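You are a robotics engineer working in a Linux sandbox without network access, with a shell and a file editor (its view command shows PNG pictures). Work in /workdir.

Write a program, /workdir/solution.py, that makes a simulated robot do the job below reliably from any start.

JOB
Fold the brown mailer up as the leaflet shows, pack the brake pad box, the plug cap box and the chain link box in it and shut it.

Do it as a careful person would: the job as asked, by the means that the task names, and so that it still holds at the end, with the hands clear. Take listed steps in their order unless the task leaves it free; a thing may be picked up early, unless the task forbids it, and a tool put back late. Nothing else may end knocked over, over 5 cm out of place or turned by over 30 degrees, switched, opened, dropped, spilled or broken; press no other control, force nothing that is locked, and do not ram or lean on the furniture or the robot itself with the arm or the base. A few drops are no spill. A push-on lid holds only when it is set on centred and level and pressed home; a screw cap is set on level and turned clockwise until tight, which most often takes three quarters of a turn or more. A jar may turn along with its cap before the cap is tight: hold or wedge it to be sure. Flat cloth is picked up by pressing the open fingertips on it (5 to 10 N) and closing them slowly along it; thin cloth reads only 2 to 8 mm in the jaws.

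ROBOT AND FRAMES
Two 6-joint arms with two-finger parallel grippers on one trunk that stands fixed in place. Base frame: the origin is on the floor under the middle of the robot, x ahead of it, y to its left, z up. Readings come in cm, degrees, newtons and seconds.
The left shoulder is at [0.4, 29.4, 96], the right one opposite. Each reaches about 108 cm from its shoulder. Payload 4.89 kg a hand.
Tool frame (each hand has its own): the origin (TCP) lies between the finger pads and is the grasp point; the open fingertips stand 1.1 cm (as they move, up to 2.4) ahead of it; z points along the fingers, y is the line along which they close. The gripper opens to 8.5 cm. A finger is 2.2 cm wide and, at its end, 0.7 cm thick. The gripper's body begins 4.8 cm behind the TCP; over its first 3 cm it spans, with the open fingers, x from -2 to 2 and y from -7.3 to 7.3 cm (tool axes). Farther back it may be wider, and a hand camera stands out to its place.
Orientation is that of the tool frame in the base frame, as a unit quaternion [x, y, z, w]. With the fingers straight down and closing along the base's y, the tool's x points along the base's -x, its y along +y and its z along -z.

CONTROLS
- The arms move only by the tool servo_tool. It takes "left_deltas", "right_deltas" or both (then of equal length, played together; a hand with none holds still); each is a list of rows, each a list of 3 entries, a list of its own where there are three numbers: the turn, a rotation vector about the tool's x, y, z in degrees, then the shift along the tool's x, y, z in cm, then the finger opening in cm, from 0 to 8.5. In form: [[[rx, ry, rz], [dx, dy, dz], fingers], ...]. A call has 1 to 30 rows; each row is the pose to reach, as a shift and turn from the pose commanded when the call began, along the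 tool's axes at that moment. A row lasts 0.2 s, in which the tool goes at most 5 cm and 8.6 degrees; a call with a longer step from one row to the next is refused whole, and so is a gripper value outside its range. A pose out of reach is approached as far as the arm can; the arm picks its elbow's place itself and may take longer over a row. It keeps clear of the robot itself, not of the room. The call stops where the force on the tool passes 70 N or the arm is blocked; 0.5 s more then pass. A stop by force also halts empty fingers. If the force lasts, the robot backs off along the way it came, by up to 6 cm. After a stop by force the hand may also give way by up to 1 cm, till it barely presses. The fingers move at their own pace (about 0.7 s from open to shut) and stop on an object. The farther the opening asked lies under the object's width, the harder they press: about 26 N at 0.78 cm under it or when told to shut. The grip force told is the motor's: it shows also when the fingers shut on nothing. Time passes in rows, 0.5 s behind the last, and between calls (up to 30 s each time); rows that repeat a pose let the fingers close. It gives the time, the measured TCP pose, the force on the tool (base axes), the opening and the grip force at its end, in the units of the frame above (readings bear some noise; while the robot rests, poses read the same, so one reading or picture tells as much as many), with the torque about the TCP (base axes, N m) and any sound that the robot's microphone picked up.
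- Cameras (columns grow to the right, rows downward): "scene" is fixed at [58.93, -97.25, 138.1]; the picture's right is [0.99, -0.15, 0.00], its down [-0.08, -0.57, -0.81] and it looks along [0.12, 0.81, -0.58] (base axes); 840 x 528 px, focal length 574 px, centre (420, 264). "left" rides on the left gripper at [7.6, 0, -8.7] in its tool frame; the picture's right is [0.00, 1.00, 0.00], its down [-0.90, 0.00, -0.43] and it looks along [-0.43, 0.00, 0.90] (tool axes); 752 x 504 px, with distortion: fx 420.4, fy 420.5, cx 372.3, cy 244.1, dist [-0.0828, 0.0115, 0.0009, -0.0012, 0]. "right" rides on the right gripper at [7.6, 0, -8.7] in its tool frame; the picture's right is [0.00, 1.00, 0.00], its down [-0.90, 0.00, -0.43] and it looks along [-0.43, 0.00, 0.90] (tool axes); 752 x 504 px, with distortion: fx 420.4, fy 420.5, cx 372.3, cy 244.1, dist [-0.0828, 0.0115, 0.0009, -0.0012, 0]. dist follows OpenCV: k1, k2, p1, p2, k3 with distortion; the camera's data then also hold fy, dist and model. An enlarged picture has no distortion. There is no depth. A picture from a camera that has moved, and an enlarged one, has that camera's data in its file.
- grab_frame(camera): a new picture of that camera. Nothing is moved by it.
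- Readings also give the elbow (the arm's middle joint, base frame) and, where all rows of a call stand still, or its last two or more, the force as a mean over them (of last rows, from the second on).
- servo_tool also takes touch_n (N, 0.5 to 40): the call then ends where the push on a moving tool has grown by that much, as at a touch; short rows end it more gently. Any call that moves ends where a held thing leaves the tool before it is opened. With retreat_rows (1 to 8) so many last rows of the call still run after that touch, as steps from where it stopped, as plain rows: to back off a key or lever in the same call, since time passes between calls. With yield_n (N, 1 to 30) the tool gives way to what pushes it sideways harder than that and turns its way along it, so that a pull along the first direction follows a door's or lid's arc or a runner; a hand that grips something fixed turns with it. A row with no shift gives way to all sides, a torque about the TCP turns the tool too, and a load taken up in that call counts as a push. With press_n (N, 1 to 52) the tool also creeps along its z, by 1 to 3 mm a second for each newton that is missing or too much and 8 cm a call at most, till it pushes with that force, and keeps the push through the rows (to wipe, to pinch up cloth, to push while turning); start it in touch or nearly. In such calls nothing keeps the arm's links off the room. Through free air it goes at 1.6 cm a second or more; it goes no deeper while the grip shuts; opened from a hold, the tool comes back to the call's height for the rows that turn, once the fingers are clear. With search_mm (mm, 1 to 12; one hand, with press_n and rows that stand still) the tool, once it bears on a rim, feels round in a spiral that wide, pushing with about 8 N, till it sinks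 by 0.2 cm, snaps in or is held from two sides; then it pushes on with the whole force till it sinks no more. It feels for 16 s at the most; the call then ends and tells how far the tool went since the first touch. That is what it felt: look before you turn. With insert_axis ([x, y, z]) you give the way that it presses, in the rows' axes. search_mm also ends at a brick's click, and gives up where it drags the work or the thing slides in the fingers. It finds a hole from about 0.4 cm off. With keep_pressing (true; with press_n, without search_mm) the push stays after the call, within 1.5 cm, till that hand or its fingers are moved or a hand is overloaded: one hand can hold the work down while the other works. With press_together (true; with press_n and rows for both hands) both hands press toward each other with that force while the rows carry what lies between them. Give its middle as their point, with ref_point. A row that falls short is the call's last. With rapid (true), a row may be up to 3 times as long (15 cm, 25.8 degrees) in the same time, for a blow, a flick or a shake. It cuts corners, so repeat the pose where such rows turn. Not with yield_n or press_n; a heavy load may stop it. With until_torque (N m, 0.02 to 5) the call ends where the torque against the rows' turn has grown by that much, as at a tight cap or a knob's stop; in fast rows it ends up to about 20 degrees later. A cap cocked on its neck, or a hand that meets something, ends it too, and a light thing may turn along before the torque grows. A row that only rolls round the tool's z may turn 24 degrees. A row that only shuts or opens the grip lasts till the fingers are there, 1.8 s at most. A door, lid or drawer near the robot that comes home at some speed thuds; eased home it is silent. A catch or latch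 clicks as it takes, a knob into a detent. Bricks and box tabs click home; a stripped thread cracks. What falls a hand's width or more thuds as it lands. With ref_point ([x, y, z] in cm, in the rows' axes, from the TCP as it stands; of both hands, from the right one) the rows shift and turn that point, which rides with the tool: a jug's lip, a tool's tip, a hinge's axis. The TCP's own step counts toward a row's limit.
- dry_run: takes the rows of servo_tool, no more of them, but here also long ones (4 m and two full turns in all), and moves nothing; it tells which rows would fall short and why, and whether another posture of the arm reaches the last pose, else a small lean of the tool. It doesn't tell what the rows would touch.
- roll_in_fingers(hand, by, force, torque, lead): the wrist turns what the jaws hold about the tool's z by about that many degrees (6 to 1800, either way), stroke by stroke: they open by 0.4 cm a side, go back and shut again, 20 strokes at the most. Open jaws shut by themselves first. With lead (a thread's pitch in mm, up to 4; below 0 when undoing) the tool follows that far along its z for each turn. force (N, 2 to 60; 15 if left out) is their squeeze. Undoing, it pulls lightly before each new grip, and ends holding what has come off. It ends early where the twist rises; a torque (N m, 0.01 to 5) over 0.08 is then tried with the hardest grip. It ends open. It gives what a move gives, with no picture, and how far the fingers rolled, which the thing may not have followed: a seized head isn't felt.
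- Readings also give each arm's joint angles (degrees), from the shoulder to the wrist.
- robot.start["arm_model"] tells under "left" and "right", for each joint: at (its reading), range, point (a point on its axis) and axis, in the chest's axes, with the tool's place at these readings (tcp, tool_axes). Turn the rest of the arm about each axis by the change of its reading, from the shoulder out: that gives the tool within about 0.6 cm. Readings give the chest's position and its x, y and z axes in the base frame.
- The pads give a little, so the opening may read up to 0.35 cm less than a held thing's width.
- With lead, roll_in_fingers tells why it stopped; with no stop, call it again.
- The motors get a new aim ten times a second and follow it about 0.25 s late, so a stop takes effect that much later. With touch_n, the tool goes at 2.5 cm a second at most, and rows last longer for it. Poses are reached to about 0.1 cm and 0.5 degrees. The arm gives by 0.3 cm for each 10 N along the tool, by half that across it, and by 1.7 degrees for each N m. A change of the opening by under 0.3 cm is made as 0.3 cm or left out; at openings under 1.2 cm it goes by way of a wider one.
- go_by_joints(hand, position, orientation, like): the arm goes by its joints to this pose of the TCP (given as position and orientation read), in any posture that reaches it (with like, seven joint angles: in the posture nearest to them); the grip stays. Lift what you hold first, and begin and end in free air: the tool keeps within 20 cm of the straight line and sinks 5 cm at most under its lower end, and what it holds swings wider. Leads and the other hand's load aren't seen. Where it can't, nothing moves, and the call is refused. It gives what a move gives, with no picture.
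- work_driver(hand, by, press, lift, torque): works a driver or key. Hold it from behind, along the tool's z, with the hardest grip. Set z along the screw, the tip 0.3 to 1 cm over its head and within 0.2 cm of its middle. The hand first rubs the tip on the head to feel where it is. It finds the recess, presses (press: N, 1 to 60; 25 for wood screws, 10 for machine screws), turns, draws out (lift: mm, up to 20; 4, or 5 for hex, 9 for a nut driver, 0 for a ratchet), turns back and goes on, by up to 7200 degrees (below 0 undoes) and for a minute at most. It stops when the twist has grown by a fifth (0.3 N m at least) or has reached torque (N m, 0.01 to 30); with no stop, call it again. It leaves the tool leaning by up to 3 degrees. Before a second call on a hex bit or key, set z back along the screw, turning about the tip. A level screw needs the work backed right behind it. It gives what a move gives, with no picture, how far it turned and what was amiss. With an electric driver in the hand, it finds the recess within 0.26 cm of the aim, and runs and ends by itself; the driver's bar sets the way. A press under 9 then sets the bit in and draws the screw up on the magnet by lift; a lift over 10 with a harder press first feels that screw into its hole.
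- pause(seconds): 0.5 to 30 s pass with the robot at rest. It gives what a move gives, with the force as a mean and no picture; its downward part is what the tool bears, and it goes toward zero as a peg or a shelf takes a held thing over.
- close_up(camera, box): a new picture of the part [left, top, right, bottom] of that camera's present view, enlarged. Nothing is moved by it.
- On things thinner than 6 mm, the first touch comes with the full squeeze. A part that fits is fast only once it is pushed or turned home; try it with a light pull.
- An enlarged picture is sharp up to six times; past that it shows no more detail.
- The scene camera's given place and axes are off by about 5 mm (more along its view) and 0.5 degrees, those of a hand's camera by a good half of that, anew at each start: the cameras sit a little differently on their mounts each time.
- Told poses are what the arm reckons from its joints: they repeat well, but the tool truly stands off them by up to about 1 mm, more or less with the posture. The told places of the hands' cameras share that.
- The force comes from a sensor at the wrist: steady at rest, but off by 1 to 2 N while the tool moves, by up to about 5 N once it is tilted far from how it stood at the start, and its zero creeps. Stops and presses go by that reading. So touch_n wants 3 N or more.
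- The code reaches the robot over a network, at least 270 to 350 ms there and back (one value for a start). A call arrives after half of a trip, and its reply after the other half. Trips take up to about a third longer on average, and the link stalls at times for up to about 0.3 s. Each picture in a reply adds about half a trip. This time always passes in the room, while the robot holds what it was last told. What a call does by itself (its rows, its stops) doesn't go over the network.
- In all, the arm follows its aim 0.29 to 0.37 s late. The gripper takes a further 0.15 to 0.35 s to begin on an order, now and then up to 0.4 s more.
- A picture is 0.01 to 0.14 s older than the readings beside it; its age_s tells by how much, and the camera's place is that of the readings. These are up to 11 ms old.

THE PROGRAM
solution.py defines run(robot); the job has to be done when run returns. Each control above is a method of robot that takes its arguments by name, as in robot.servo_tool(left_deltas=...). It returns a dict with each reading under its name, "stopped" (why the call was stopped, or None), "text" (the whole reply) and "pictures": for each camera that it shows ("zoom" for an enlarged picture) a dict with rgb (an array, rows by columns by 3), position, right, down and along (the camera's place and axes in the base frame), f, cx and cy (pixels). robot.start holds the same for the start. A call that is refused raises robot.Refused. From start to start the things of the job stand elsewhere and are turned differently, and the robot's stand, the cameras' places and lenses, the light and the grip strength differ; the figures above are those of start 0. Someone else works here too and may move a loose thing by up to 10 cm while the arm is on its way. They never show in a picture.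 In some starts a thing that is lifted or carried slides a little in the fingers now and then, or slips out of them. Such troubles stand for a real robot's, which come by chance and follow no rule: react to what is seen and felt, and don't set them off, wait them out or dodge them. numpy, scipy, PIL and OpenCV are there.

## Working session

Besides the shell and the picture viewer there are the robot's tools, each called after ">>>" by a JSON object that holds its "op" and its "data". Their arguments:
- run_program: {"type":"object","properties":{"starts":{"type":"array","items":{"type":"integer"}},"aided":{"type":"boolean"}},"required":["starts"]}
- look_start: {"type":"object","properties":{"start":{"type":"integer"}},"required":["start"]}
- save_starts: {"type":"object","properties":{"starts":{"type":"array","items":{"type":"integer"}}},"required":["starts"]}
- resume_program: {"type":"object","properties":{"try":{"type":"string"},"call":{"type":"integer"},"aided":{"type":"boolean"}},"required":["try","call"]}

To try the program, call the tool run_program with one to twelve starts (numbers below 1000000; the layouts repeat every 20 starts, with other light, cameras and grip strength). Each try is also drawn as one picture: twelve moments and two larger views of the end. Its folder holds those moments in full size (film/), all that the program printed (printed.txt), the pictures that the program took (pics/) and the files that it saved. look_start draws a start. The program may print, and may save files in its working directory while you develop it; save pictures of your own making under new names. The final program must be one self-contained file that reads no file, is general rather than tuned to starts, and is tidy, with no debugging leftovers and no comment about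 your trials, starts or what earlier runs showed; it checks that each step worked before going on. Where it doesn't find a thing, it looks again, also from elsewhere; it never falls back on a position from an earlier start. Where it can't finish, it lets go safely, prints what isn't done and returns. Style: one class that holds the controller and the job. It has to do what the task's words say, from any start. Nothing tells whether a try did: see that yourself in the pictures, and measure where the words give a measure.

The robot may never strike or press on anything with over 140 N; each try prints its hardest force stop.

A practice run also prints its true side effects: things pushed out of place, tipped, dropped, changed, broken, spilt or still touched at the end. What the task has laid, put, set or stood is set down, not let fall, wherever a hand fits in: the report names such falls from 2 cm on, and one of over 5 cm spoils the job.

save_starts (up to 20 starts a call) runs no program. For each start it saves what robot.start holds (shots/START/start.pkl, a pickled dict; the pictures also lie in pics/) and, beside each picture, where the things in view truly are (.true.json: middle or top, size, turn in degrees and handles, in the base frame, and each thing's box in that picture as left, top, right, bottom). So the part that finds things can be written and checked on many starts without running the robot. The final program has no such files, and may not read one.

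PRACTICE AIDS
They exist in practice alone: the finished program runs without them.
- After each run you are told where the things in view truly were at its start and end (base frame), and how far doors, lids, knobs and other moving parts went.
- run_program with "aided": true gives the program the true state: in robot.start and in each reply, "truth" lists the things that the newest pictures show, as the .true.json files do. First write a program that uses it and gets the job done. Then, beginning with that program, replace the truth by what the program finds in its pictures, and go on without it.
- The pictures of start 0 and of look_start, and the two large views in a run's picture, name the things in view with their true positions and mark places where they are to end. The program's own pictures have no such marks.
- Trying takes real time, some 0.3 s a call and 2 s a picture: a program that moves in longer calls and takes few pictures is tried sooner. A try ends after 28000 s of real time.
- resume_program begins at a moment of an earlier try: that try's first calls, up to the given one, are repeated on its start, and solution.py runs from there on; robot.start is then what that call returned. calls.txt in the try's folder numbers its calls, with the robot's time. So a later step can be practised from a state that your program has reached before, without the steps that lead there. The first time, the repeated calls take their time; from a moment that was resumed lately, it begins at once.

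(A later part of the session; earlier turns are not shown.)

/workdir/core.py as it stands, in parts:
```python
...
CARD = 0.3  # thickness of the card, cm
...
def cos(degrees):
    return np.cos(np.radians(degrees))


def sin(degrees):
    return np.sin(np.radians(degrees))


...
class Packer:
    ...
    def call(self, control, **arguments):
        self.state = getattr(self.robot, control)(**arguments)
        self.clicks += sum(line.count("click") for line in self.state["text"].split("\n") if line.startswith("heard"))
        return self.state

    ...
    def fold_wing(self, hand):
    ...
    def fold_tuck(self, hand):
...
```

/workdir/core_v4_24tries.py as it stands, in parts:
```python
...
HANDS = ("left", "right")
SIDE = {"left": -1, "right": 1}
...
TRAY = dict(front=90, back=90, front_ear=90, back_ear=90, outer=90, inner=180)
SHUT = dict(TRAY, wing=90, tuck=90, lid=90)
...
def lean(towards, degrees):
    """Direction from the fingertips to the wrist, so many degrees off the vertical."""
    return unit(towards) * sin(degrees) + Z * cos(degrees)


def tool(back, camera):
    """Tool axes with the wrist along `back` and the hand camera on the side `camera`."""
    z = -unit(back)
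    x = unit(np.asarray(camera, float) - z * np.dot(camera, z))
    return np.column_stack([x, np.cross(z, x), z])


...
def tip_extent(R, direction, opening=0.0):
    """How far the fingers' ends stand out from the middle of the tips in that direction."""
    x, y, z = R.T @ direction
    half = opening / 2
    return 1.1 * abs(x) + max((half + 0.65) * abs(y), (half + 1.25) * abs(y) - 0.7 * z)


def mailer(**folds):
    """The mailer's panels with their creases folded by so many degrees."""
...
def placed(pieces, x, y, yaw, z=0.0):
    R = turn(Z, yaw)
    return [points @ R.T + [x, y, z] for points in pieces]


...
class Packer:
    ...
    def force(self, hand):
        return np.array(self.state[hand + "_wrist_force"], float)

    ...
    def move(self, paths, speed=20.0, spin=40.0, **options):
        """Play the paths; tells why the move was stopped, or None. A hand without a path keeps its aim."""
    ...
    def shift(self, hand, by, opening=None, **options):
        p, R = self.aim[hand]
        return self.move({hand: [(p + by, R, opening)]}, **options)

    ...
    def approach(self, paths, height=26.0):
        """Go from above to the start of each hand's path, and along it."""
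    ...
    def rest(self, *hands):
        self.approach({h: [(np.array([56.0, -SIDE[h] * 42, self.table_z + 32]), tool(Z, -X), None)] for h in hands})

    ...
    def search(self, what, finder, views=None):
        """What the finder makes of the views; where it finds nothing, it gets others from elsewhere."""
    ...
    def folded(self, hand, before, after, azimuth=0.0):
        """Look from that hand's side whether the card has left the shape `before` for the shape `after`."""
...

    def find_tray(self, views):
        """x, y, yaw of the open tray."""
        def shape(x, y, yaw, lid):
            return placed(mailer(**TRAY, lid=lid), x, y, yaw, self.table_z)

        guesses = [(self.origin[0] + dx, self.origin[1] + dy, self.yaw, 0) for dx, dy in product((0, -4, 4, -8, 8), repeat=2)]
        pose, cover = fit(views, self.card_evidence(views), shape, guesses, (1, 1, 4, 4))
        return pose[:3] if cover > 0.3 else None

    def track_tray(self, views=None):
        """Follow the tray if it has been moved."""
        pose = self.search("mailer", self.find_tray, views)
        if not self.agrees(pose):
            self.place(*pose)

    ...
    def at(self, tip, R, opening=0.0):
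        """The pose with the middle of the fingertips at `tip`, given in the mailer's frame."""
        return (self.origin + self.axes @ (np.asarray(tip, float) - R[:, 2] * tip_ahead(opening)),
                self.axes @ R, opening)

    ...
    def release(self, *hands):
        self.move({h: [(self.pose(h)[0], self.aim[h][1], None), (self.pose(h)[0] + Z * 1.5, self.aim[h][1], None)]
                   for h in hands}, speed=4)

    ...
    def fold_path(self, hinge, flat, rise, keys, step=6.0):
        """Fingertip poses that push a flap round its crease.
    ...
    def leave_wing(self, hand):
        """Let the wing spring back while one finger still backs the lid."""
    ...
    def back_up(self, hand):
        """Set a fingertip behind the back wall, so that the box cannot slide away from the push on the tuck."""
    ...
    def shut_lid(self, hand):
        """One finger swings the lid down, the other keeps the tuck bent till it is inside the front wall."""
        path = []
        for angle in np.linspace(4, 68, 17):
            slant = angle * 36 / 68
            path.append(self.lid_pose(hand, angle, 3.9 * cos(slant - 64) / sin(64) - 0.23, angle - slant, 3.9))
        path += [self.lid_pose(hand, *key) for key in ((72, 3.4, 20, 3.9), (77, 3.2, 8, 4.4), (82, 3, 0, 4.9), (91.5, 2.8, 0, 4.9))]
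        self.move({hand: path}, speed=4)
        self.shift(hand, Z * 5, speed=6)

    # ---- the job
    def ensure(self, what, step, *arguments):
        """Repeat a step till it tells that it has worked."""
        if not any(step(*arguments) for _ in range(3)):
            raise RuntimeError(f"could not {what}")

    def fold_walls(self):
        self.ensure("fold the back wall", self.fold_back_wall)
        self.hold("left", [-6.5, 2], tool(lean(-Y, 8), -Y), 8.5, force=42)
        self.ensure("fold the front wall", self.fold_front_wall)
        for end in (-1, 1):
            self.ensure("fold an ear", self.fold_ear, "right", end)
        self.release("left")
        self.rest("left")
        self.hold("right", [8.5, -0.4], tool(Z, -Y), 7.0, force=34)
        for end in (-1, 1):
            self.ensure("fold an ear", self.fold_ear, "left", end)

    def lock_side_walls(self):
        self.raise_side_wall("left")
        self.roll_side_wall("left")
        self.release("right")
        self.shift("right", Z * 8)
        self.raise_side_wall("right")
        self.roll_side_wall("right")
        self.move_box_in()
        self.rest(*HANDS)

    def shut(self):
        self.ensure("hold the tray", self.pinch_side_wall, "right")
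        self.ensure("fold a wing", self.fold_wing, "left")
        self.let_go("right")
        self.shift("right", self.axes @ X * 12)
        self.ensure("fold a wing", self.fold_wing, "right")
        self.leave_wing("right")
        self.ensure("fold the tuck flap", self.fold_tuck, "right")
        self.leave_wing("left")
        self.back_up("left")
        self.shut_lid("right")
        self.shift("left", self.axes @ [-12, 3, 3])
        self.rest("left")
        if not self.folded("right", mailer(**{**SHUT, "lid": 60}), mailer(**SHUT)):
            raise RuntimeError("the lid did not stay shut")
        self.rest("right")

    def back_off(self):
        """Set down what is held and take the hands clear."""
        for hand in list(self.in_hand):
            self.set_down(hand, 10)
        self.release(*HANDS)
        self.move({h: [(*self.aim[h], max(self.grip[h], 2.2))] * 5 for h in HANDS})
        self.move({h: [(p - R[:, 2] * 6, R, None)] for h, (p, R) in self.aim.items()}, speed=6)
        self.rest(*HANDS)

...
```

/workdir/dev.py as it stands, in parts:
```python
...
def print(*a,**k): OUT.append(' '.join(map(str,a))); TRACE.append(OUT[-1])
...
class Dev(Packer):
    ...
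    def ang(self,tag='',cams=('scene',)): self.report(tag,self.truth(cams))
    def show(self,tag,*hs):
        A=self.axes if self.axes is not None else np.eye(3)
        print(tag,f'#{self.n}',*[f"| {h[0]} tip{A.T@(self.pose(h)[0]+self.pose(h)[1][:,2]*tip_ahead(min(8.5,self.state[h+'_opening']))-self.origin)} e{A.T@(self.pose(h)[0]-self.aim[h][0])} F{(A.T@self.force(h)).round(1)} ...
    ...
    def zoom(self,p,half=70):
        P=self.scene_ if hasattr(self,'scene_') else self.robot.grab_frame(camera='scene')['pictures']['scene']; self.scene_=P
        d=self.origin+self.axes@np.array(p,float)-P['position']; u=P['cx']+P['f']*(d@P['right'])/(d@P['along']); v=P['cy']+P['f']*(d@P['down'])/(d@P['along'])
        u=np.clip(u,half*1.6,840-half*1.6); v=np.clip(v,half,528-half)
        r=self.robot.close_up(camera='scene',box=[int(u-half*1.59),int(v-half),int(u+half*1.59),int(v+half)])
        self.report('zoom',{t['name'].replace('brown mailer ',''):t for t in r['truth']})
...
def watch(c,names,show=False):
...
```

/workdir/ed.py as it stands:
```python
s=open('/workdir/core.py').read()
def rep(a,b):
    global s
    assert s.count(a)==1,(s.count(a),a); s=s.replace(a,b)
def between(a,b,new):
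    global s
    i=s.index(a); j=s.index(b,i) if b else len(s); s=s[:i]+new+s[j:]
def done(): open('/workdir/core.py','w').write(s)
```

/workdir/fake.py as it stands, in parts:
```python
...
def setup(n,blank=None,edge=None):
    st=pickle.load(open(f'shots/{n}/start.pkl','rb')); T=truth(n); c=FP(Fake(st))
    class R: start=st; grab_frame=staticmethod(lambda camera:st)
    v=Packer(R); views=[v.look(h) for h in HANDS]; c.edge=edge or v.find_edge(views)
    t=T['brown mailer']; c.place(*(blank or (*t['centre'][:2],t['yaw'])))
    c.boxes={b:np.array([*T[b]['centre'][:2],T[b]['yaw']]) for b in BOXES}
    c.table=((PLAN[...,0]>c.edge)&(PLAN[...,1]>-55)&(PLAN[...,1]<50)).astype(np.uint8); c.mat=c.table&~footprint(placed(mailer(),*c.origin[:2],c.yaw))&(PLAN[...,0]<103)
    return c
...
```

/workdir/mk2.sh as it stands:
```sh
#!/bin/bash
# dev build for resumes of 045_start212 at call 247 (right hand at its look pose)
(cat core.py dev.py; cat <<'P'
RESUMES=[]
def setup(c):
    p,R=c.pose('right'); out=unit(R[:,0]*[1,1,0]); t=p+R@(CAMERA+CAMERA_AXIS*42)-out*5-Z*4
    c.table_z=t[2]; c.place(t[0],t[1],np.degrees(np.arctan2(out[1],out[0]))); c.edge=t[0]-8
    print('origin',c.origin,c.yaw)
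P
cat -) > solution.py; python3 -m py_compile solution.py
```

```bash
cd /workdir && d=$(ls -d runs/* | tail -1) && cat $d/log.txt && cat sheet.py
```

```text
origin [71.14 -0.07 73.82] -90.2843277906139
  [start] #1 B=91 F=90 lW=103 lT=80 Lid=48 rFE=90 rI=98 rW=97 rO=90 rT=82 Tuck=47 pose [ 71.   -0.2 -89. ] tilt 0 off [ 0.13 -0.14] 1.3
  [zoom] #2 B=91 F=90 lW=103 lT=80 Lid=48 rFE=90 rI=98 rW=97 rO=90 rT=82 Tuck=47 pose [ 71.   -0.2 -89. ] tilt 0 off [ 0.13 -0.14] 1.3
above #4 | l tip[-8.83 -4.35  8.49] e[-0.19  0.06 -0.13] F[ 0.5 -1.3  0.8] g0.0 | r tip[ 41.97 -14.95  30.89] e[-0.03 -0.02 -0.06] F[ 0.6 -1.2  0.5] g8.51
  [zoom] #5 B=91 F=90 lI=99 lW=103 lO=90 lT=80 Lid=48 rI=98 rW=97 rT=82 Tuck=47 pose [ 71.   -0.2 -89. ] tilt 0 off [ 0.13 -0.14] 1.3
press #6 | l tip[-8.83 -4.36  7.17] e[-0.19  0.05 -0.05] F[-0.3 -1.1  1.4] g0.0 | r tip[ 41.97 -14.95  30.89] e[-0.03 -0.02 -0.06] F[ 0.4 -0.9  0.5] g8.51
  [zoom] #7 B=91 F=90 lI=99 lW=103 lO=90 lT=80 Lid=48 rI=98 rW=97 rT=82 Tuck=47 pose [ 71.   -0.5 -88. ] tilt 0 off [ 0.43 -0.14] 2.3
under #8 | l tip[-8.76 -4.41  7.18] e[-0.12  0.   -0.04] F[ 0.4 -1.8  1.4] g0.0 | r tip[ 6.04 -8.9   6.3 ] e[ 0.04 -0.   -0.07] F[ 1.2 -3.   1.6] g0.0
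  [zoom] #9 F=90 lI=99 lW=103 lO=90 lT=80 rFE=90 rI=98 rW=97 rO=90 rT=82 Tuck=47 pose [ 71.    -0.5  -88.15] tilt 0 off [ 0.43 -0.14] 2.1
60 #10 | l tip[-8.75 -4.41  7.18] e[-0.11  0.   -0.04] F[ 0.2 -1.7  1.4] g0.0 | r tip[ 5.99 -2.41 16.96] e[-0.01  0.03 -0.01] F[ 1.6 -3.4 -0.3] g0.0
  [zoom] #11 F=90 lI=99 lW=103 lO=90 lT=80 Lid=20 rFE=90 rI=98 rW=97 rT=82 Tuck=37 pose [ 71.   -0.5 -88. ] tilt 0 off [ 0.43 -0.14] 2.3
80 #12 | l tip[-8.75 -4.41  7.18] e[-0.11  0.   -0.04] F[ 0.4 -1.4  1.1] g0.0 | r tip[ 5.93  1.85 19.17] e[-0.07 -0.   -0.01] F[ 1.4 -3.6  0.9] g0.0
  [80] #13 B=89 F=90 lI=99 lW=103 lO=90 lT=80 Lid=14 rI=98 rW=97 rT=82 Tuck=33 pose [ 73.3  -1.1 -75. ] tilt 0 off [1.02 2.16] 15.3
  [  back] #15 F=90 lI=99 lW=103 lO=90 lT=80 Lid=32 rFE=90 rI=98 rW=97 rT=82 Tuck=39 pose [ 73.3  -1.1 -75. ] tilt 0 off [1.02 2.16] 15.3
95 #17 | l tip[-8.75 -4.41  7.18] e[-0.11  0.   -0.04] F[ 0.4 -1.2  1.2] g0.0 | r tip[ 5.95  5.36 19.73] e[-0.05 -0.02 -0.  ] F[ 1.3 -3.6  0.8] g0.0
  [95] #18 B=89 F=90 lI=99 lW=103 lO=90 lT=80 Lid=12 rI=98 rW=97 rT=82 Tuck=35 pose [ 75.4  -1.3 -64. ] tilt 0 off [1.21 4.26] 26.3
  [  back] #20 B=89 F=90 lI=99 lW=103 lO=90 lT=80 Lid=30 rFE=90 rI=98 rW=97 rT=82 Tuck=39 pose [ 75.4  -1.3 -64. ] tilt 0 off [1.21 4.26] 26.3
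110 #22 | l tip[-8.75 -4.41  7.18] e[-0.11  0.   -0.04] F[ 0.6 -1.3  0.9] g0.0 | r tip[ 5.97  8.69 19.43] e[-0.03 -0.01  0.03] F[ 1.9 -4.3  1.9] g0.0
  [110] #23 F=90 lI=99 lW=103 lO=90 lT=80 Lid=25 rFE=90 rI=98 rW=96 rT=82 Tuck=45 pose [ 79.5  -0.2 -41. ] tilt 0 off [0.09 8.36] 49.3
  [  back] #25 B=89 F=90 lI=99 lW=103 lO=90 lT=80 Lid=30 rFE=90 rW=96 rT=82 Tuck=45 pose [ 79.5  -0.2 -41. ] tilt 0 off [0.09 8.36] 49.3
125 #27 | l tip[-8.76 -4.41  7.18] e[-0.12  0.   -0.04] F[ 0.8 -1.3  0.4] g0.0 | r tip[ 5.95 11.85 18.24] e[-0.05 -0.07  0.05] F[ 0.7 -2.6  0.9] g0.0
  [125] #28 lI=99 lW=103 lO=90 lT=80 Lid=31 rFE=90 rI=98 rW=96 rO=90 rT=82 Tuck=45 pose [ 79.5   -0.2  -40.63] tilt 0 off [0.09 8.36] 49.6
  [  back] #30 B=89 F=90 lI=99 lW=103 lO=90 lT=80 Lid=31 rFE=90 rW=96 rT=82 Tuck=45 pose [ 79.5  -0.2 -41. ] tilt 0 off [0.09 8.36] 49.3
  [zoom] #32 B=89 F=90 lI=99 lW=103 lO=90 lT=80 Lid=31 rFE=90 rW=96 rT=82 Tuck=45 pose [ 79.5  -0.2 -41. ] tilt 0 off [0.09 8.36] 49.3
import sys,glob,cv2,numpy as np,os
run=sorted(glob.glob('runs/*'))[-1] if sys.argv[1]=='-' else sorted(glob.glob('runs/'+sys.argv[1]+'*'))[-1]
pat=sys.argv[2] if len(sys.argv)>2 else 'zoom'
fs=[f for f in sorted(glob.glob(run+'/pics/*.png')) if any(p in os.path.basename(f) for p in pat.split(','))]
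if len(sys.argv)>3: fs=eval('fs['+sys.argv[3]+']')
n=len(fs); cols=1 if n==1 else 2 if n<=4 else 3 if n<=9 else 4
w={1:840,2:640,3:500,4:400}[cols]; h=int(w*0.64)
ims=[]
for f in fs:
    im=cv2.resize(cv2.imread(f),(w,h),interpolation=cv2.INTER_AREA)
    im=(255*(im/255.)**0.7).astype(np.uint8)
    cv2.putText(im,os.path.basename(f)[:-4],(3,14),0,0.45,(0,255,255),1); ims.append(im)
while len(ims)%cols: ims.append(ims[0]*0)
cv2.imwrite('tmp/s.png',np.vstack([np.hstack(ims[i:i+cols]) for i in range(0,len(ims),cols)])); print(run,n)
```

```bash
cd /workdir && ./mk2.sh <<'E'
def go(c):
    setup(c); c.ang('start')
    c.rest('right')
    R=tool(lean(-X,72),Z)
    def on(above,dx=0): return c.at([-7.7+dx,-4.5,6.7+above+tip_extent(R,-Z)],R)
    c.approach({'left':[on(2,-7),on(0.7,-3),on(0.7)]},height=16); c.show('above'); c.zoom([0,0,8],60)
    p,RR,g=on(0)
    c.move({'left':[(p,RR,g),(p-Z*0.8,RR,g)]},speed=3); c.show('press'); c.zoom([0,0,8],60)
    hinge, side = np.array([0, 5.7, 6.66]), lean(X, 60)
    def arc(a,b,r0=13,r1=13): return c.fold_path(hinge,-Y,Z,[(a,r0,6*X,side,Z),(b,r1,6*X,side,Z)])
    path=arc(5,25,14.5,13)
    p,RR,g=path[0]
    c.approach({'right':[(p+c.axes@X*8,RR,g),path[0]]},height=16)
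    c.move({'right':path+arc(25,60)},speed=8); c.show('60'); c.zoom([0,0,8],60)
    for a in (80,95,110,125):
        c.move({'right':arc(60,a)},speed=10); c.show(str(a)); c.ang(str(a))
        c.move({'right':arc(a,45)},speed=10); c.ang('  back')
        c.move({'right':arc(45,60)},speed=10)
    c.zoom([0,0,8],60)
E
```

```text
(no output)
```

>>> {"op": "resume_program", "data": {"try": "045_start212", "call": 247, "aided": true}}

```text
start 212: the program ran to its end; ended at 777 s after 30 calls; force stops 0; side effects: parts mailer left roll is still touched; picture: runs/048_start212/film.png
truly, at the start (base frame, cm): brown mailer middle [75.5, 3.9, 74.1], turned -70.0 degrees; brake pad box middle [71.3, 46.9, 74.8], turned 102.0 degrees; brown mailer inside top [75.9, 4.0, 74.3], turned -70.0 degrees; plug cap box middle [77.9, -25.6, 74.8], turned 86.0 degrees; chain link box middle [70.6, -17.8, 74.8], turned -137.0 degrees; brown mailer right front ear middle [71.1, -9.9, 74.1], turned to -0.0 degrees (shut 90.0, open 0.0); brown mailer left inner wall middle [68.9, 22.5, 74.1], turned to 0.0 degrees (shut 90.0, open 0.0); brown mailer left wall top middle [70.1, 19.1, 74.1], turned to 0.0 degrees (shut 90.0, open 0.0); brown mailer right inner wall middle [82.1, -14.7, 74.1], turned to 0.0 degrees (shut 90.0, open 0.0); brown mailer left outer wall middle [71.3, 15.8, 74.1], turned to -0.0 degrees (shut 90.0, open 0.0); brown mailer right wall top middle [81.0, -11.4, 74.1], turned to 0.0 degrees (shut 90.0, open 0.0); brown mailer left front ear middle [63.4, 11.8, 74.1], turned to -0.0 degrees (shut 90.0, open 0.0); brown mailer right outer wall middle [79.8, -8.0, 74.1], turned to -0.0 degrees (shut 90.0, open 0.0); brown mailer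 front wall middle [67.2, 0.9, 74.1], turned to 0.0 degrees (shut 90.0, open 0.0); brown mailer left back ear middle [79.9, 17.7, 74.1], turned to 0.0 degrees (shut 90.0, open 0.0); brown mailer right back ear middle [87.6, -4.0, 74.1], turned to 0.0 degrees (shut 90.0, open 0.0)
truly, at the end (base frame, cm): brown mailer middle [71.0, -0.1, 74.1], turned -89.0 degrees; brake pad box middle [71.2, 2.5, 75.1], turned -179.0 degrees; brown mailer inside top [71.4, -0.1, 74.3], turned -89.0 degrees; plug cap box middle [71.2, -3.3, 75.2], turned 1.0 degrees; chain link box middle [70.8, 2.0, 76.8], turned -179.0 degrees; brown mailer left wall top middle [70.9, 8.9, 80.6], turned to 95.0 degrees (shut 90.0, open 0.0); brown mailer left front ear middle [67.8, 8.8, 77.2], turned to 89.5 degrees (shut 90.0, open 0.0); brown mailer left outer wall middle [70.9, 9.2, 77.4], turned to 89.6 degrees (shut 90.0, open 0.0); brown mailer left inner wall middle [70.9, 8.5, 77.4], turned to 85.0 degrees (shut 90.0, open 0.0); brown mailer right lid wing middle [75.1, -8.0, 86.4], turned to 96.7 degrees (shut 90.0, open 0.0); brown mailer left back ear middle [74.1, 8.9, 77.3], turned to 89.5 degrees (shut 90.0, open 0.0); brown mailer left lid wing middle [74.9, 7.6, 86.4], turned to 103.1 degrees (shut 90.0, open 0.0); brown mailer tuck flap middle [76.3, 0.0, 94.0], turned to 38.5 degrees (shut 90.0, open 0.0); brown mailer front wall middle [65.4, -0.3, 77.4], turned to 90.3 degrees (shut 90.0, open 0.0); brown mailer right wall top middle [71.2, -9.2, 80.7], turned to 81.7 degrees (shut 90.0, open 0.0); brown mailer lid middle [77.3, 0.0, 86.1], turned to -5.0 degrees (shut 90.0, open 0.0)
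truly, parts that move: brown mailer right front ear turns from 90 (shut) to 0 (open) degrees: -0 at the start, -0 to -0 on the way, -0 at the end; brown mailer left inner wall turns from 90 (shut) to 0 (open) degrees: 0 at the start, 0 to 99.3 on the way, 85 at the end; brown mailer left wall top turns from 90 (shut) to 0 (open) degrees: 0 at the start, 0 to 95 on the way, 95 at the end; brown mailer right inner wall turns from 90 (shut) to 0 (open) degrees: 0 at the start, 0 to 97.6 on the way, 97.6 at the end; brown mailer left outer wall turns from 90 (shut) to 0 (open) degrees: -0 at the start, -0 to 90 on the way, 89.6 at the end; brown mailer right wall top turns from 90 (shut) to 0 (open) degrees: 0 at the start, 0 to 81.7 on the way, 81.7 at the end; brown mailer left front ear turns from 90 (shut) to 0 (open) degrees: -0 at the start, -0 to 89.5 on the way, 89.5 at the end; brown mailer right outer wall turns from 90 (shut) to 0 (open) degrees: -0 at the start, -0 to 89.6 on the way, 89.6 at the end
```

```bash
cd /workdir && d=$(ls -d runs/* | tail -1) && sed -E 's/ [lr](I|O|T|FE|BE)=[0-9]+//g; s/ F=90//' $d/log.txt && python3 sheet.py - zoom
```

```text
origin [71.07 -0.07 73.82] -90.11459652377224
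  [start] #1 B=91 lW=103 Lid=48 rW=97 Tuck=47 pose [ 71.   -0.2 -89. ] tilt 0 off [ 0.13 -0.07] 1.1
above #3 | l tip[-7.77 -4.44  8.39] e[-0.07  0.04 -0.06] F[ 0.1 -1.5  0.7] g0.0 | r tip[ 41.94 -15.03  30.9 ] e[-0.01 -0.05 -0.05] F[ 0.8 -0.8  0.8] g8.51
  [zoom] #4 B=91 lW=103 Lid=48 rW=97 Tuck=47 pose [ 71.   -0.2 -89. ] tilt 0 off [ 0.13 -0.07] 1.1
press #5 | l tip[-7.7  -4.47  7.81] e[-0.01  0.02  0.82] F[ 1.4 -8.8 25.3] g0.0 | r tip[ 41.9  -15.08  30.95] e[-0.05 -0.1   0.  ] F[ 0.6 -0.7  0.9] g8.51
  [zoom] #6 B=91 lW=103 Lid=48 rW=97 Tuck=47 pose [ 71.   -0.2 -89. ] tilt 0 off [ 0.13 -0.07] 1.1
60 #8 | l tip[-7.7  -4.43  7.81] e[-0.01  0.06  0.82] F[ 0.  -6.9 25.4] g0.0 | r tip[ 5.99 -2.43 17.02] e[-0.01 -0.01  0.05] F[ 2.1 -3.3  0. ] g0.0
  [zoom] #9 lW=103 Lid=21 rW=97 Tuck=36 pose [ 71.    -0.2  -88.77] tilt 0 off [ 0.13 -0.07] 1.3
80 #10 | l tip[-7.69 -4.39  7.79] e[-0.   0.1  0.8] F[ 3.1 -5.  24.8] g0.0 | r tip[ 6.03  1.82 19.21] e[ 0.03 -0.05  0.03] F[ 1.9 -3.9  1.1] g0.0
  [80] #11 B=89 lW=103 Lid=2 rW=97 Tuck=34 pose [ 71.   -0.2 -89. ] tilt 0 off [ 0.13 -0.07] 1.1
  [  back] #13 lW=103 Lid=20 rW=97 Tuck=39 pose [ 71.    -0.2  -88.77] tilt 0 off [ 0.13 -0.07] 1.3
95 #15 | l tip[-7.73 -4.37  7.78] e[-0.04  0.12  0.79] F[ 2.2 -4.3 25.2] g0.0 | r tip[ 5.96  5.38 19.77] e[-0.04 -0.01  0.04] F[ 1.2 -4.4  0.7] g0.0
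  [95] #16 B=89 lW=103 Lid=-12 rW=97 Tuck=34 pose [ 71.   -0.2 -89. ] tilt 0 off [ 0.13 -0.07] 1.1
  [  back] #18 lW=103 Lid=5 rW=97 Tuck=38 pose [ 71.    -0.2  -89.08] tilt 0 off [ 0.13 -0.07] 1.0
110 #20 | l tip[-7.7  -4.36  7.78] e[-0.01  0.13  0.79] F[ 2.7 -3.2 25.3] g0.0 | r tip[ 5.98  8.72 19.46] e[-0.02  0.01  0.06] F[ 1.4 -3.8  1. ] g0.0
  [110] #21 B=89 lW=103 Lid=-25 rW=97 Tuck=34 pose [ 71.   -0.2 -89. ] tilt 0 off [ 0.13 -0.07] 1.1
  [  back] #23 lW=103 Lid=-5 rW=97 Tuck=38 pose [ 71.    -0.2  -89.08] tilt 0 off [ 0.13 -0.07] 1.0
125 #25 | l tip[-7.69 -4.34  7.77] e[-0.    0.14  0.78] F[ 2.1 -3.7 25.1] g0.0 | r tip[ 5.98 11.88 18.23] e[-0.02 -0.04  0.05] F[ 1.4 -4.5  1.2] g0.0
  [125] #26 B=88 lW=103 Lid=-37 rW=97 Tuck=33 pose [ 71.   -0.2 -89. ] tilt 0 off [ 0.13 -0.07] 1.1
  [  back] #28 lW=103 Lid=-5 rW=97 Tuck=38 pose [ 71.    -0.2  -89.08] tilt 0 off [ 0.13 -0.07] 1.0
  [zoom] #30 lW=103 Lid=-5 rW=97 Tuck=38 pose [ 71.   -0.1 -89. ] tilt 0 off [ 0.03 -0.07] 1.1
runs/048_start212 4
```

View /workdir/tmp/s.png

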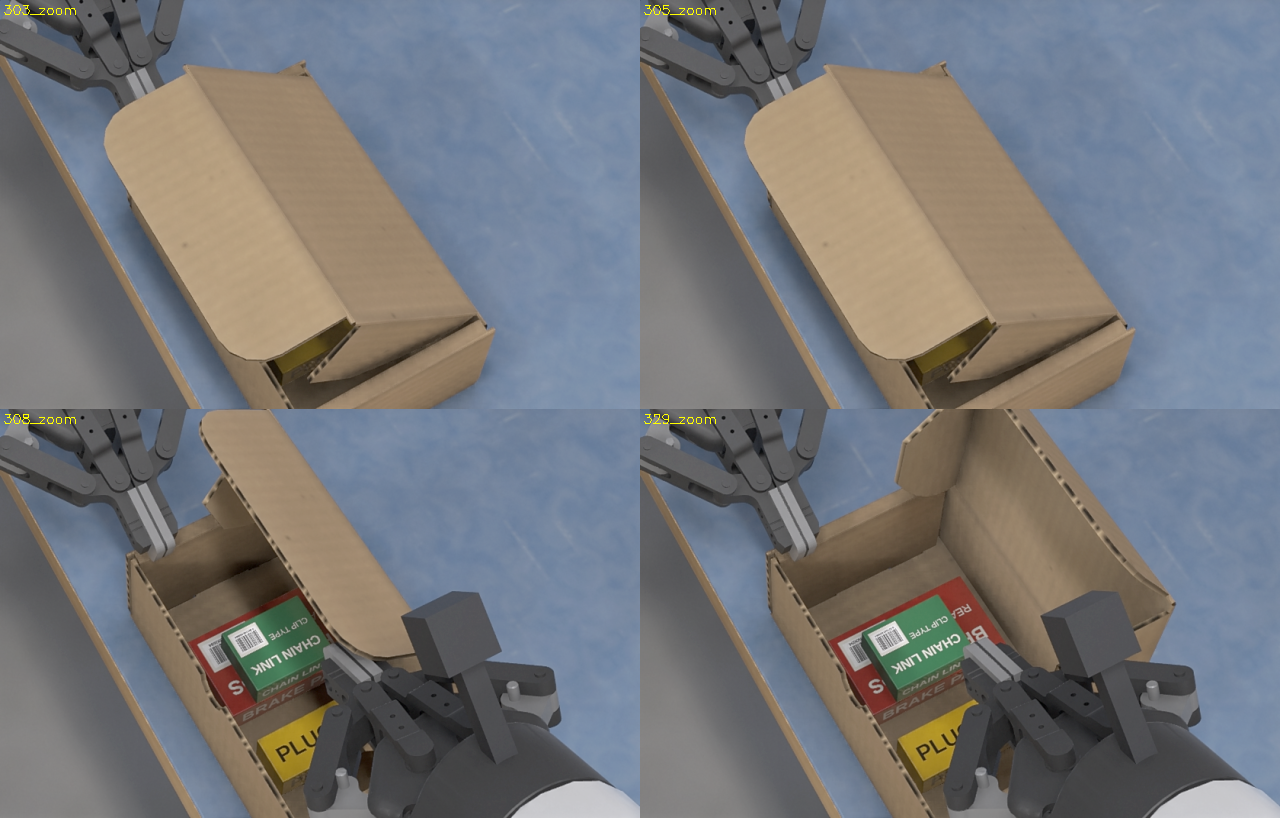

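```bash
cd /workdir && python3 - <<'E'
from ed import *
rep('''    def find_tray(self, views):
        """x, y, yaw of the open tray."""
        def shape(x, y, yaw, lid):
            return placed(mailer(**TRAY, lid=lid), x, y, yaw, self.table_z)

        guesses = [(self.origin[0] + dx, self.origin[1] + dy, self.yaw, 0) for dx, dy in product((0, -4, 4, -8, 8), repeat=2)]
''','''    def find_tray(self, views, lid=0, **flaps):
        """x, y, yaw of the tray, whose lid is shut by about that angle."""
        def shape(x, y, yaw, angle):
            return placed(mailer(**TRAY, **flaps, lid=angle), x, y, yaw, self.table_z)

        guesses = [(self.origin[0] + dx, self.origin[1] + dy, self.yaw, lid) for dx, dy in product((0, -4, 4, -8, 8), repeat=2)]
''')
rep('''    def track_tray(self, views=None):
        """Follow the tray if it has been moved."""
        pose = self.search("mailer", self.find_tray, views)
''','''    def track_tray(self, views=None, **folds):
        """Follow the tray if it has been moved."""
        pose = self.search("mailer", partial(self.find_tray, **folds), views)
''')
rep('''        self.shift(hand, Z * 5, speed=6)

''','''        self.shift(hand, Z * 5, speed=6)

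    def bear_on_rim(self, hand):
        """Hold the tray down by a front corner, under its half-shut lid; tells whether the fingers rest on the wall."""
        out = X * SIDE[hand]
        R = tool(lean(out, 72), Z)
        rim = out * 7.7 - Y * 4.5 + Z * (6.7 + tip_extent(R, -Z))
        self.track_tray(lid=50, wing=100, tuck=45)
        self.rest(*HANDS)
        way_in = [self.at(rim + out * aside + Z * above, R) for aside, above in ((7, 2), (3, 0.7), (0, 0.7))]
        self.approach({hand: way_in}, height=16)
        free = self.force(hand)
        self.move({hand: [self.at(rim - Z * 0.6, R)]}, speed=3)
        if self.force(hand)[2] - free[2] > 5:
            return True
        self.move({hand: way_in[::-1]}, speed=6)
        return False

    def raise_lid(self, hand):
        """Lift the half-shut lid by its tuck flap, so far that it springs back to nearly upright."""
        out = X * SIDE[hand]
        hinge, side = out * 6 + Y * 5.7 + Z * 6.66, lean(out, 60)
        path = self.fold_path(hinge, -Y, Z, [(5, 14.5, 0 * X, side, Z), (25, 13, 0 * X, side, Z), (95, 13, 0 * X, side, Z)])
        p, R, g = path[0]
        self.approach({hand: [(p + self.axes @ out * 8, R, g), path[0]]}, height=16)
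        self.move({hand: path + path[:7:-1]}, speed=10)
        self.shift(hand, self.axes @ out * 12)

''')
between('''        self.ensure("fold the tuck flap", self.fold_tuck, "right")
''','''    def back_off(self):''','''        if not self.tuck_in():
            self.ensure("shut the lid", self.tuck_in_afresh)
        self.rest("right")

    def tuck_in(self):
        """Take the lid over from the left hand and shut it; tells whether it stays shut."""
        self.ensure("fold the tuck flap", self.fold_tuck, "right")
        self.leave_wing("left")
        self.back_up("left")
        self.shut_lid("right")
        self.shift("left", self.axes @ [-12, 3, 3])
        self.rest("left")
        return self.folded("right", mailer(**{**SHUT, "lid": 60}), mailer(**SHUT))

    def tuck_in_afresh(self):
        """Open a lid whose tuck flap has stayed outside, and shut it again."""
        self.ensure("hold the tray", self.bear_on_rim, "right")
        self.raise_lid("left")
        self.ensure("take hold of the lid", self.fold_wing, "left")
        self.release("right")
        self.shift("right", self.axes @ X * 12)
        return self.tuck_in()

''')
done()
E
./mk2.sh <<'E'
def go(c):
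    setup(c); c.ang('start')
    watch(c,'bear_on_rim raise_lid fold_wing fold_tuck leave_wing back_up shut_lid')
    watch(c,'find_tray mismatch folded',True)
    print('RESULT',c.tuck_in_afresh()); c.rest('right'); c.ang('end')
E
```

```text
(no output)
```

>>> {"op": "resume_program", "data": {"try": "045_start212", "call": 247, "aided": true}}

```text
start 212: the program ran to its end; ended at 821 s after 38 calls; force stops 0; side effects: none; picture: runs/049_start212/film.png
truly, at the start (base frame, cm): brown mailer middle [75.5, 3.9, 74.1], turned -70.0 degrees; brake pad box middle [71.3, 46.9, 74.8], turned 102.0 degrees; brown mailer inside top [75.9, 4.0, 74.3], turned -70.0 degrees; plug cap box middle [77.9, -25.6, 74.8], turned 86.0 degrees; chain link box middle [70.6, -17.8, 74.8], turned -137.0 degrees; brown mailer right front ear middle [71.1, -9.9, 74.1], turned to -0.0 degrees (shut 90.0, open 0.0); brown mailer left inner wall middle [68.9, 22.5, 74.1], turned to 0.0 degrees (shut 90.0, open 0.0); brown mailer left wall top middle [70.1, 19.1, 74.1], turned to 0.0 degrees (shut 90.0, open 0.0); brown mailer right inner wall middle [82.1, -14.7, 74.1], turned to 0.0 degrees (shut 90.0, open 0.0); brown mailer left outer wall middle [71.3, 15.8, 74.1], turned to -0.0 degrees (shut 90.0, open 0.0); brown mailer right wall top middle [81.0, -11.4, 74.1], turned to 0.0 degrees (shut 90.0, open 0.0); brown mailer left front ear middle [63.4, 11.8, 74.1], turned to -0.0 degrees (shut 90.0, open 0.0); brown mailer right outer wall middle [79.8, -8.0, 74.1], turned to -0.0 degrees (shut 90.0, open 0.0); brown mailer front wall middle [67.2, 0.9, 74.1], turned to 0.0 degrees (shut 90.0, open 0.0); brown mailer left back ear middle [79.9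, 17.7, 74.1], turned to 0.0 degrees (shut 90.0, open 0.0); brown mailer right back ear middle [87.6, -4.0, 74.1], turned to 0.0 degrees (shut 90.0, open 0.0)
truly, at the end (base frame, cm): brown mailer middle [71.1, 0.0, 74.1], turned -86.0 degrees; brake pad box middle [71.3, 2.7, 75.1], turned -176.0 degrees; plug cap box middle [71.5, -3.2, 75.1], turned 3.0 degrees; chain link box middle [70.9, 2.1, 76.8], turned -176.0 degrees; brown mailer left wall top middle [70.5, 9.0, 80.7], turned to 80.0 degrees (shut 90.0, open 0.0); brown mailer right wall top middle [71.7, -9.0, 80.7], turned to 90.0 degrees (shut 90.0, open 0.0)
truly, parts that move: brown mailer right front ear turns from 90 (shut) to 0 (open) degrees: -0 at the start, -0 to -0 on the way, -0 at the end; brown mailer left inner wall turns from 90 (shut) to 0 (open) degrees: 0 at the start, 0 to 99.3 on the way, 99.3 at the end; brown mailer left wall top turns from 90 (shut) to 0 (open) degrees: 0 at the start, 0 to 80 on the way, 80 at the end; brown mailer right inner wall turns from 90 (shut) to 0 (open) degrees: 0 at the start, 0 to 97.6 on the way, 89.4 at the end; brown mailer left outer wall turns from 90 (shut) to 0 (open) degrees: -0 at the start, -0 to 89.7 on the way, 89.7 at the end; brown mailer right wall top turns from 90 (shut) to 0 (open) degrees: 0 at the start, 0 to 90.9 on the way, 90 at the end; brown mailer left front ear turns from 90 (shut) to 0 (open) degrees: -0 at the start, -0 to -0 on the way, -0 at the end; brown mailer right outer wall turns from 90 (shut) to 0 (open) degrees: -0 at the start, -0 to 89.9 on the way, 89.6 at the end
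```

```bash
cd /workdir && d=$(ls -d runs/* | tail -1) && sed -E 's/ [lr](I|O|FE|BE)=[0-9]+//g; s/ F=90//' $d/log.txt; grep -E "^[0-9]+ (bear|fold_tuck|shut_lid|back_up)" $d/trace.txt
```

```text
origin [71.07 -0.07 73.82] -90.11459652377224
  [start] #1 B=91 lW=103 lT=80 Lid=48 rW=97 rT=82 Tuck=47 pose [ 71.   -0.2 -89. ] tilt 0 off [ 0.13 -0.07] 1.1
   find_tray  4 [ 70.69  -0.38 -88.86]
  [bear_on_rim right] #8 B=91 lW=103 lT=80 Lid=51 rW=104 rT=86 Tuck=47 pose [ 71.    -0.2  -88.46] tilt 0 off [ 0.13 -0.07] 1.7
  [raise_lid left] #12 B=89 lW=103 lT=80 Lid=6 rW=97 rT=90 Tuck=38 pose [ 71.1   -0.2  -88.46] tilt 0 off [0.13 0.03] 1.7
  [fold_wing left] #16 lW=172 lT=80 Lid=-2 rW=97 rT=91 Tuck=39 pose [ 71.1   -0.2  -88.77] tilt 0 off [0.13 0.03] 1.3
  [fold_tuck right] #22 B=89 lW=172 lT=80 Lid=4 rW=97 rT=90 Tuck=112 pose [ 71.7   -0.1  -89.69] tilt 0 off [0.03 0.63] 0.4
  [leave_wing left] #26 B=89 lW=103 lT=80 Lid=10 rW=97 rT=90 Tuck=107 pose [ 72.6   -0.2  -86.63] tilt 0 off [0.13 1.53] 3.5
  [back_up left] #29 B=89 lW=103 lT=80 Lid=4 rW=97 rT=90 Tuck=114 pose [ 71.5   -0.3  -83.86] tilt 0 off [0.23 0.43] 6.3
  [shut_lid right] #32 B=91 F=89 lW=103 lT=80 Lid=91 rW=97 rT=90 Tuck=89 pose [ 71.1   0.  -86. ] tilt 0 off [-0.07  0.03] 4.1
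   mismatch  36 0.05
   folded right 36 1.0
RESULT True
  [end] #38 lT=80 rT=90 pose [ 71.1   0.  -86. ] tilt 0 off [-0.07  0.03] 4.1
6 bear_on_rim |r F[ 1.5 -4.3  1.5] e g0.0
7 bear_on_rim |r F[ 1.1 -7.5 14.8] e g0.0
19 fold_tuck |r F[ 0.8 -0.4  0. ] e g3.89
20 fold_tuck |r F[ 0.8 -0.2  0.3] e g3.89
21 fold_tuck |r F[1.4 0.1 4.8] e g3.92
27 back_up |l F[0.3 0.  0.4] e g0.0
28 back_up |l F[-0.4  4.   1.4] e g0.0
30 shut_lid |r F[0.1 0.6 3.1] e g4.93
31 shut_lid |r F[ 0.5 -0.1  0.2] e g4.87
```

```bash
cd /workdir && for d in $(ls -d runs/043* | head -5); do echo $d; grep -E "roll_side|pack brake|fold_tuck|back_up|shut_lid" $d/log.txt | sed -E 's/ [lr](O|FE|BE)=[0-9]+//g; s/ F=[0-9]+//; s/ B=[0-9]+//; s/pose \[[^]]*\] tilt 0//' | cut -c1-150; done; d=$(ls -d runs/043* | head -1); grep -E "roll_side|squeeze|move_box|let_go" $d/trace.txt | cut -c1-130 | head -30
```

```text
runs/043_start103
   >> 121 roll_side_wall heard: click, click
  [roll_side_wall left] #123 lI=100 lT=80  off [-0.2 -0. ] -0.6
   >> 131 roll_side_wall heard: click, click
  [roll_side_wall right] #133 lI=100 lT=80 rI=100 rT=81  off [0.1 0.2] 0.3
  [pack brake] #154 lT=80 rT=81  off [0.  0.2] 0.6 brake[-2.1   0.4   1.11]0
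  [fold_tuck right] #220 lI=99 lW=172 lT=80 rI=98 rW=97 rT=82 Tuck=110  off [0.1 0.3] 0.0
  [back_up left] #226 lI=99 lW=103 lT=80 Lid=4 rI=98 rW=97 rT=82 Tuck=113  off [0.1 0.2] 1.0
  [shut_lid right] #229 lI=99 lW=103 lT=80 Lid=90 rW=97 rT=82 Tuck=90  off [ 0.1 -0.2] 1.0
runs/043_start111
   >> 135 roll_side_wall heard: click, click
  [roll_side_wall left] #137 lI=101 lT=80  off [-0.1 -0.1] -0.9
   >> 145 roll_side_wall heard: click, click
  [roll_side_wall right] #147 lI=100 lT=80 rI=100 rT=81  off [0.  0.3] 0.6
  [pack brake] #168 lT=80 rT=81  off [0.  0.4] 0.3 brake[-2.2   0.3   1.13]0
  [fold_tuck right] #226 lI=100 lW=172 lT=80 rI=98 rW=97 rT=82 Tuck=110  off [0.  0.3] 1.0
  [back_up left] #232 lI=100 lW=104 lT=80 Lid=4 rI=98 rW=97 rT=82 Tuck=113  off [0.  0.1] 1.0
  [shut_lid right] #235 lI=100 lW=103 lT=80 Lid=90 rW=97 rT=82 Tuck=90  off [ 0.  -0.3] 0.0
runs/043_start112
   >> 135 roll_side_wall heard: click, click
  [roll_side_wall left] #137 lI=100 lT=80  off [-0.1  -0.15] -0.9
   >> 145 roll_side_wall heard: click, click
  [roll_side_wall right] #147 lI=100 lT=80 rI=99 rT=81  off [0.   0.15] 0.3
  [pack brake] #168 lT=80 rT=81  off [0.   0.05] 0.0 brake[-2.    0.35  1.12]0
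  [fold_tuck right] #225 lI=100 lW=172 lT=80 rI=98 rW=96 rT=81 Tuck=108  off [0.1  0.35] 1.0
  [back_up left] #231 lI=100 lW=104 lT=80 Lid=4 rI=98 rW=96 rT=81 Tuck=115  off [0.1  0.25] 1.0
  [shut_lid right] #234 lI=100 lW=103 lT=80 Lid=91 rW=96 rT=81 Tuck=88  off [0.1  0.05] 1.0
runs/043_start113
   >> 134 roll_side_wall heard: click, click
  [roll_side_wall left] #136 lI=99 lT=81  off [-0.2  -0.05] -0.9
   >> 144 roll_side_wall heard: click, click
  [roll_side_wall right] #146 lI=98 lT=82 rI=100 rT=80  off [0.   0.35] 0.3
  [pack brake] #167 lT=82 rT=80  off [0.1  0.25] 0.3 brake[-2.1   0.65  1.06]0
  [fold_tuck right] #224 lI=97 lW=172 lT=82 rI=99 rW=97 rT=81 Tuck=110  off [0.   0.45] 0.0
  [back_up left] #230 lI=97 lW=103 lT=82 Lid=3 rI=99 rW=97 rT=81 Tuck=112  off [0.   0.25] 1.0
  [shut_lid right] #233 lI=97 lW=103 lT=82 Lid=90 rW=97 rT=81 Tuck=90  off [ 0.   -0.05] 1.0
runs/043_start114
   >> 109 roll_side_wall heard: click, click
  [roll_side_wall left] #111 lI=100 lT=80  off [-0.1  -0.05] -0.3
   >> 119 roll_side_wall heard: click, click
  [roll_side_wall right] #121 lI=100 lT=81 rI=99 rT=81  off [0.   0.25] 0.3
  [pack brake] #142 lI=99 lT=81 rT=81  off [-0.1   0.25] 0.3 brake[-2.1   0.35  1.12]0
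  [fold_tuck right] #215 lI=99 lW=172 lT=81 rI=98 rW=96 rT=82 Tuck=109  off [0.1  0.45] 0.0
  [back_up left] #221 lI=99 lW=103 lT=81 Lid=4 rI=98 rW=96 rT=82 Tuck=112  off [0.1  0.35] 1.0
  [shut_lid right] #224 lI=99 lW=103 lT=81 Lid=90 rW=96 rT=82 Tuck=90  off [ 0.1  -0.05] 0.0
119 roll_side_wall |l F[-2.7 -0.3  4.3] e g4.52
120 squeeze |l F[-3.9 -2.2  5.8] e g0.95
121 roll_side_wall |l F[-3.4 -4.1 18.7] e g0.95
   >> 121 roll_side_wall heard: click, click
122 roll_side_wall |l F[-3.3 -4.  19. ] e g0.95
  [roll_side_wall left] #123 F=88 lBE=90 lFE=90 lI=100 lO=90 lT=80 rBE=90 rFE=88 pose [ 60.2    0.2  -90.61] tilt 0 off [-0.2 -0. 
129 roll_side_wall |r F[-0.7  0.4  1.8] e g4.52
130 squeeze |r F[-1.5 -1.6  4.4] e g0.95
131 roll_side_wall |r F[ 2.1 -2.1 15.4] e g0.95
   >> 131 roll_side_wall heard: click, click
132 roll_side_wall |r F[ 2.  -2.1 15.4] e g0.95
  [roll_side_wall right] #133 F=89 lBE=90 lFE=90 lI=100 lO=90 lT=80 rBE=90 rFE=90 rI=100 rO=90 rT=81 pose [ 60.4   -0.1  -89.69] t
134 move_box_in |l F[0.6 0.2 0.6] e g0.95 |r F[-0.2 -0.4  0.7] e g0.95
135 move_box_in |l F[ 0.2  1.5 -0.2] e g0.95 |r F[ 0.6 -1.6 -0.3] e g0.92
136 let_go |l F[ 0.2 -0.4 -0.1] e g2.23 |r F[ 0.   0.2 -0.2] e g2.23
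207 squeeze |l F[-1.5  0.3  0. ] e g0.76
208 let_go |r F[ 0.5 -0.2 -0.1] e g2.23
212 squeeze |r F[ 1.   1.4 -0.8] e g1.31
   >> 212 squeeze stopped in row 10 (right hand): the held thing left the tool; the commanded pose is now the measured one
213 squeeze |l F[-2.   2.1  0.1] e g0.76 |r F[ 1.3  0.3 -0.2] e g0.76
```

```bash
cd /workdir && cp core.py core_v5.py && ./mk2.sh <<'E'
def go(c):
    setup(c)
    c.bear_on_rim('right'); c.raise_lid('left'); c.fold_wing('left'); c.release('right'); c.shift('right',c.axes@X*12)
    c.fold_tuck('right'); c.ang('tuck'); c.leave_wing('left'); c.ang('left')
    out=-X; R=tool(lean(0.35*out-Y,62),Z)
    def tip(a,r=4.3): 
        along,normal=out*cos(a)-Y*sin(a),-Y*cos(a)-out*sin(a)
        return out*8.19+Y*5.8+Z*11.8+along*r+normal*(CARD/2+tip_extent(R,-normal))
    print(tip(125),tip(75))
    c.move({'left':[c.at(tip(125)+out*10-Y*6,R),c.at(tip(125)-Y*5,R)]}); c.show('pre'); c.zoom([0,0,12],70)
    c.move({'left':[c.at(tip(125),R)]},speed=8); c.show('in'); c.zoom([0,0,12],70)
    for a in (85,78,71,64):
        c.move({'left':[c.at(tip(100),R),c.at(tip(a),R)]},speed=5); c.show(str(a)); c.ang(str(a))
        c.move({'left':[c.at(tip(125),R)]},speed=5); c.ang('   back')
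    c.zoom([0,0,12],70)
    c.call('pause',seconds=15); c.ang('later')
E
```

```text
(no output)
```

>>> {"op": "resume_program", "data": {"try": "045_start212", "call": 247, "aided": true}}

```text
start 212: the program ran to its end; ended at 825 s after 45 calls; force stops 0; side effects: parts mailer lid is still touched; parts mailer flap is still touched; parts mailer left dust is still touched; picture: runs/050_start212/film.png
truly, at the start (base frame, cm): brown mailer middle [75.5, 3.9, 74.1], turned -70.0 degrees; brake pad box middle [71.3, 46.9, 74.8], turned 102.0 degrees; brown mailer inside top [75.9, 4.0, 74.3], turned -70.0 degrees; plug cap box middle [77.9, -25.6, 74.8], turned 86.0 degrees; chain link box middle [70.6, -17.8, 74.8], turned -137.0 degrees; brown mailer right front ear middle [71.1, -9.9, 74.1], turned to -0.0 degrees (shut 90.0, open 0.0); brown mailer left inner wall middle [68.9, 22.5, 74.1], turned to 0.0 degrees (shut 90.0, open 0.0); brown mailer left wall top middle [70.1, 19.1, 74.1], turned to 0.0 degrees (shut 90.0, open 0.0); brown mailer right inner wall middle [82.1, -14.7, 74.1], turned to 0.0 degrees (shut 90.0, open 0.0); brown mailer left outer wall middle [71.3, 15.8, 74.1], turned to -0.0 degrees (shut 90.0, open 0.0); brown mailer right wall top middle [81.0, -11.4, 74.1], turned to 0.0 degrees (shut 90.0, open 0.0); brown mailer left front ear middle [63.4, 11.8, 74.1], turned to -0.0 degrees (shut 90.0, open 0.0); brown mailer right outer wall middle [79.8, -8.0, 74.1], turned to -0.0 degrees (shut 90.0, open 0.0); brown mailer front wall middle [67.2, 0.9, 74.1], turned to 0.0 degrees (shut 90.0, open 0.0); brown mailer left back ear middle [79.9, 17.7, 74.1], turned to 0.0 degrees (shut 90.0, open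 0.0); brown mailer right back ear middle [87.6, -4.0, 74.1], turned to 0.0 degrees (shut 90.0, open 0.0)
truly, at the end (base frame, cm): brown mailer middle [72.2, -0.2, 74.1], turned -89.0 degrees; brake pad box middle [72.4, 2.5, 75.1], turned -179.0 degrees; plug cap box middle [72.4, -3.4, 75.1], turned 1.0 degrees; chain link box middle [72.0, 1.9, 76.8], turned -178.0 degrees; brown mailer tuck flap middle [74.1, -0.2, 90.2], turned to 109.7 degrees (shut 90.0, open 0.0); brown mailer left lid wing middle [75.5, 6.3, 85.9], turned to 136.0 degrees (shut 90.0, open 0.0); brown mailer lid middle [77.3, -0.1, 86.1], turned to 7.7 degrees (shut 90.0, open 0.0); brown mailer left wall top middle [72.0, 8.8, 80.7], turned to 80.0 degrees (shut 90.0, open 0.0); brown mailer left inner wall middle [72.0, 8.4, 77.6], turned to 99.3 degrees (shut 90.0, open 0.0); brown mailer right lid wing middle [75.2, -8.1, 85.8], turned to 96.8 degrees (shut 90.0, open 0.0); brown mailer left outer wall middle [72.0, 9.1, 77.4], turned to 89.7 degrees (shut 90.0, open 0.0); brown mailer left front ear middle [68.9, 8.7, 77.3], turned to 89.5 degrees (shut 90.0, open 0.0); brown mailer front wall middle [66.6, -0.3, 77.4], turned to 90.3 degrees (shut 90.0, open 0.0); brown mailer back wall middle [77.9, -0.1, 77.4], turned to 89.1 degrees (shut 90.0, open 0.0); brown mailer right wall top middle [72.5, -9.2, 80.6], turned to 90.6 degrees (shut 90.0, open 0.0); brown mailer right inner wall middle [72.5, -8.8, 77.4], turned to 88.8 degrees (shut 90.0, open 0.0)
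truly, parts that move: brown mailer right front ear turns from 90 (shut) to 0 (open) degrees: -0 at the start, -0 to -0 on the way, -0 at the end; brown mailer left inner wall turns from 90 (shut) to 0 (open) degrees: 0 at the start, 0 to 99.3 on the way, 99.3 at the end; brown mailer left wall top turns from 90 (shut) to 0 (open) degrees: 0 at the start, 0 to 80 on the way, 80 at the end; brown mailer right inner wall turns from 90 (shut) to 0 (open) degrees: 0 at the start, 0 to 97.6 on the way, 88.8 at the end; brown mailer left outer wall turns from 90 (shut) to 0 (open) degrees: -0 at the start, -0 to 89.7 on the way, 89.7 at the end; brown mailer right wall top turns from 90 (shut) to 0 (open) degrees: 0 at the start, 0 to 91.7 on the way, 90.6 at the end; brown mailer left front ear turns from 90 (shut) to 0 (open) degrees: -0 at the start, -0 to 89.5 on the way, 89.5 at the end; brown mailer right outer wall turns from 90 (shut) to 0 (open) degrees: -0 at the start, -0 to 90 on the way, 89.6 at the end
```

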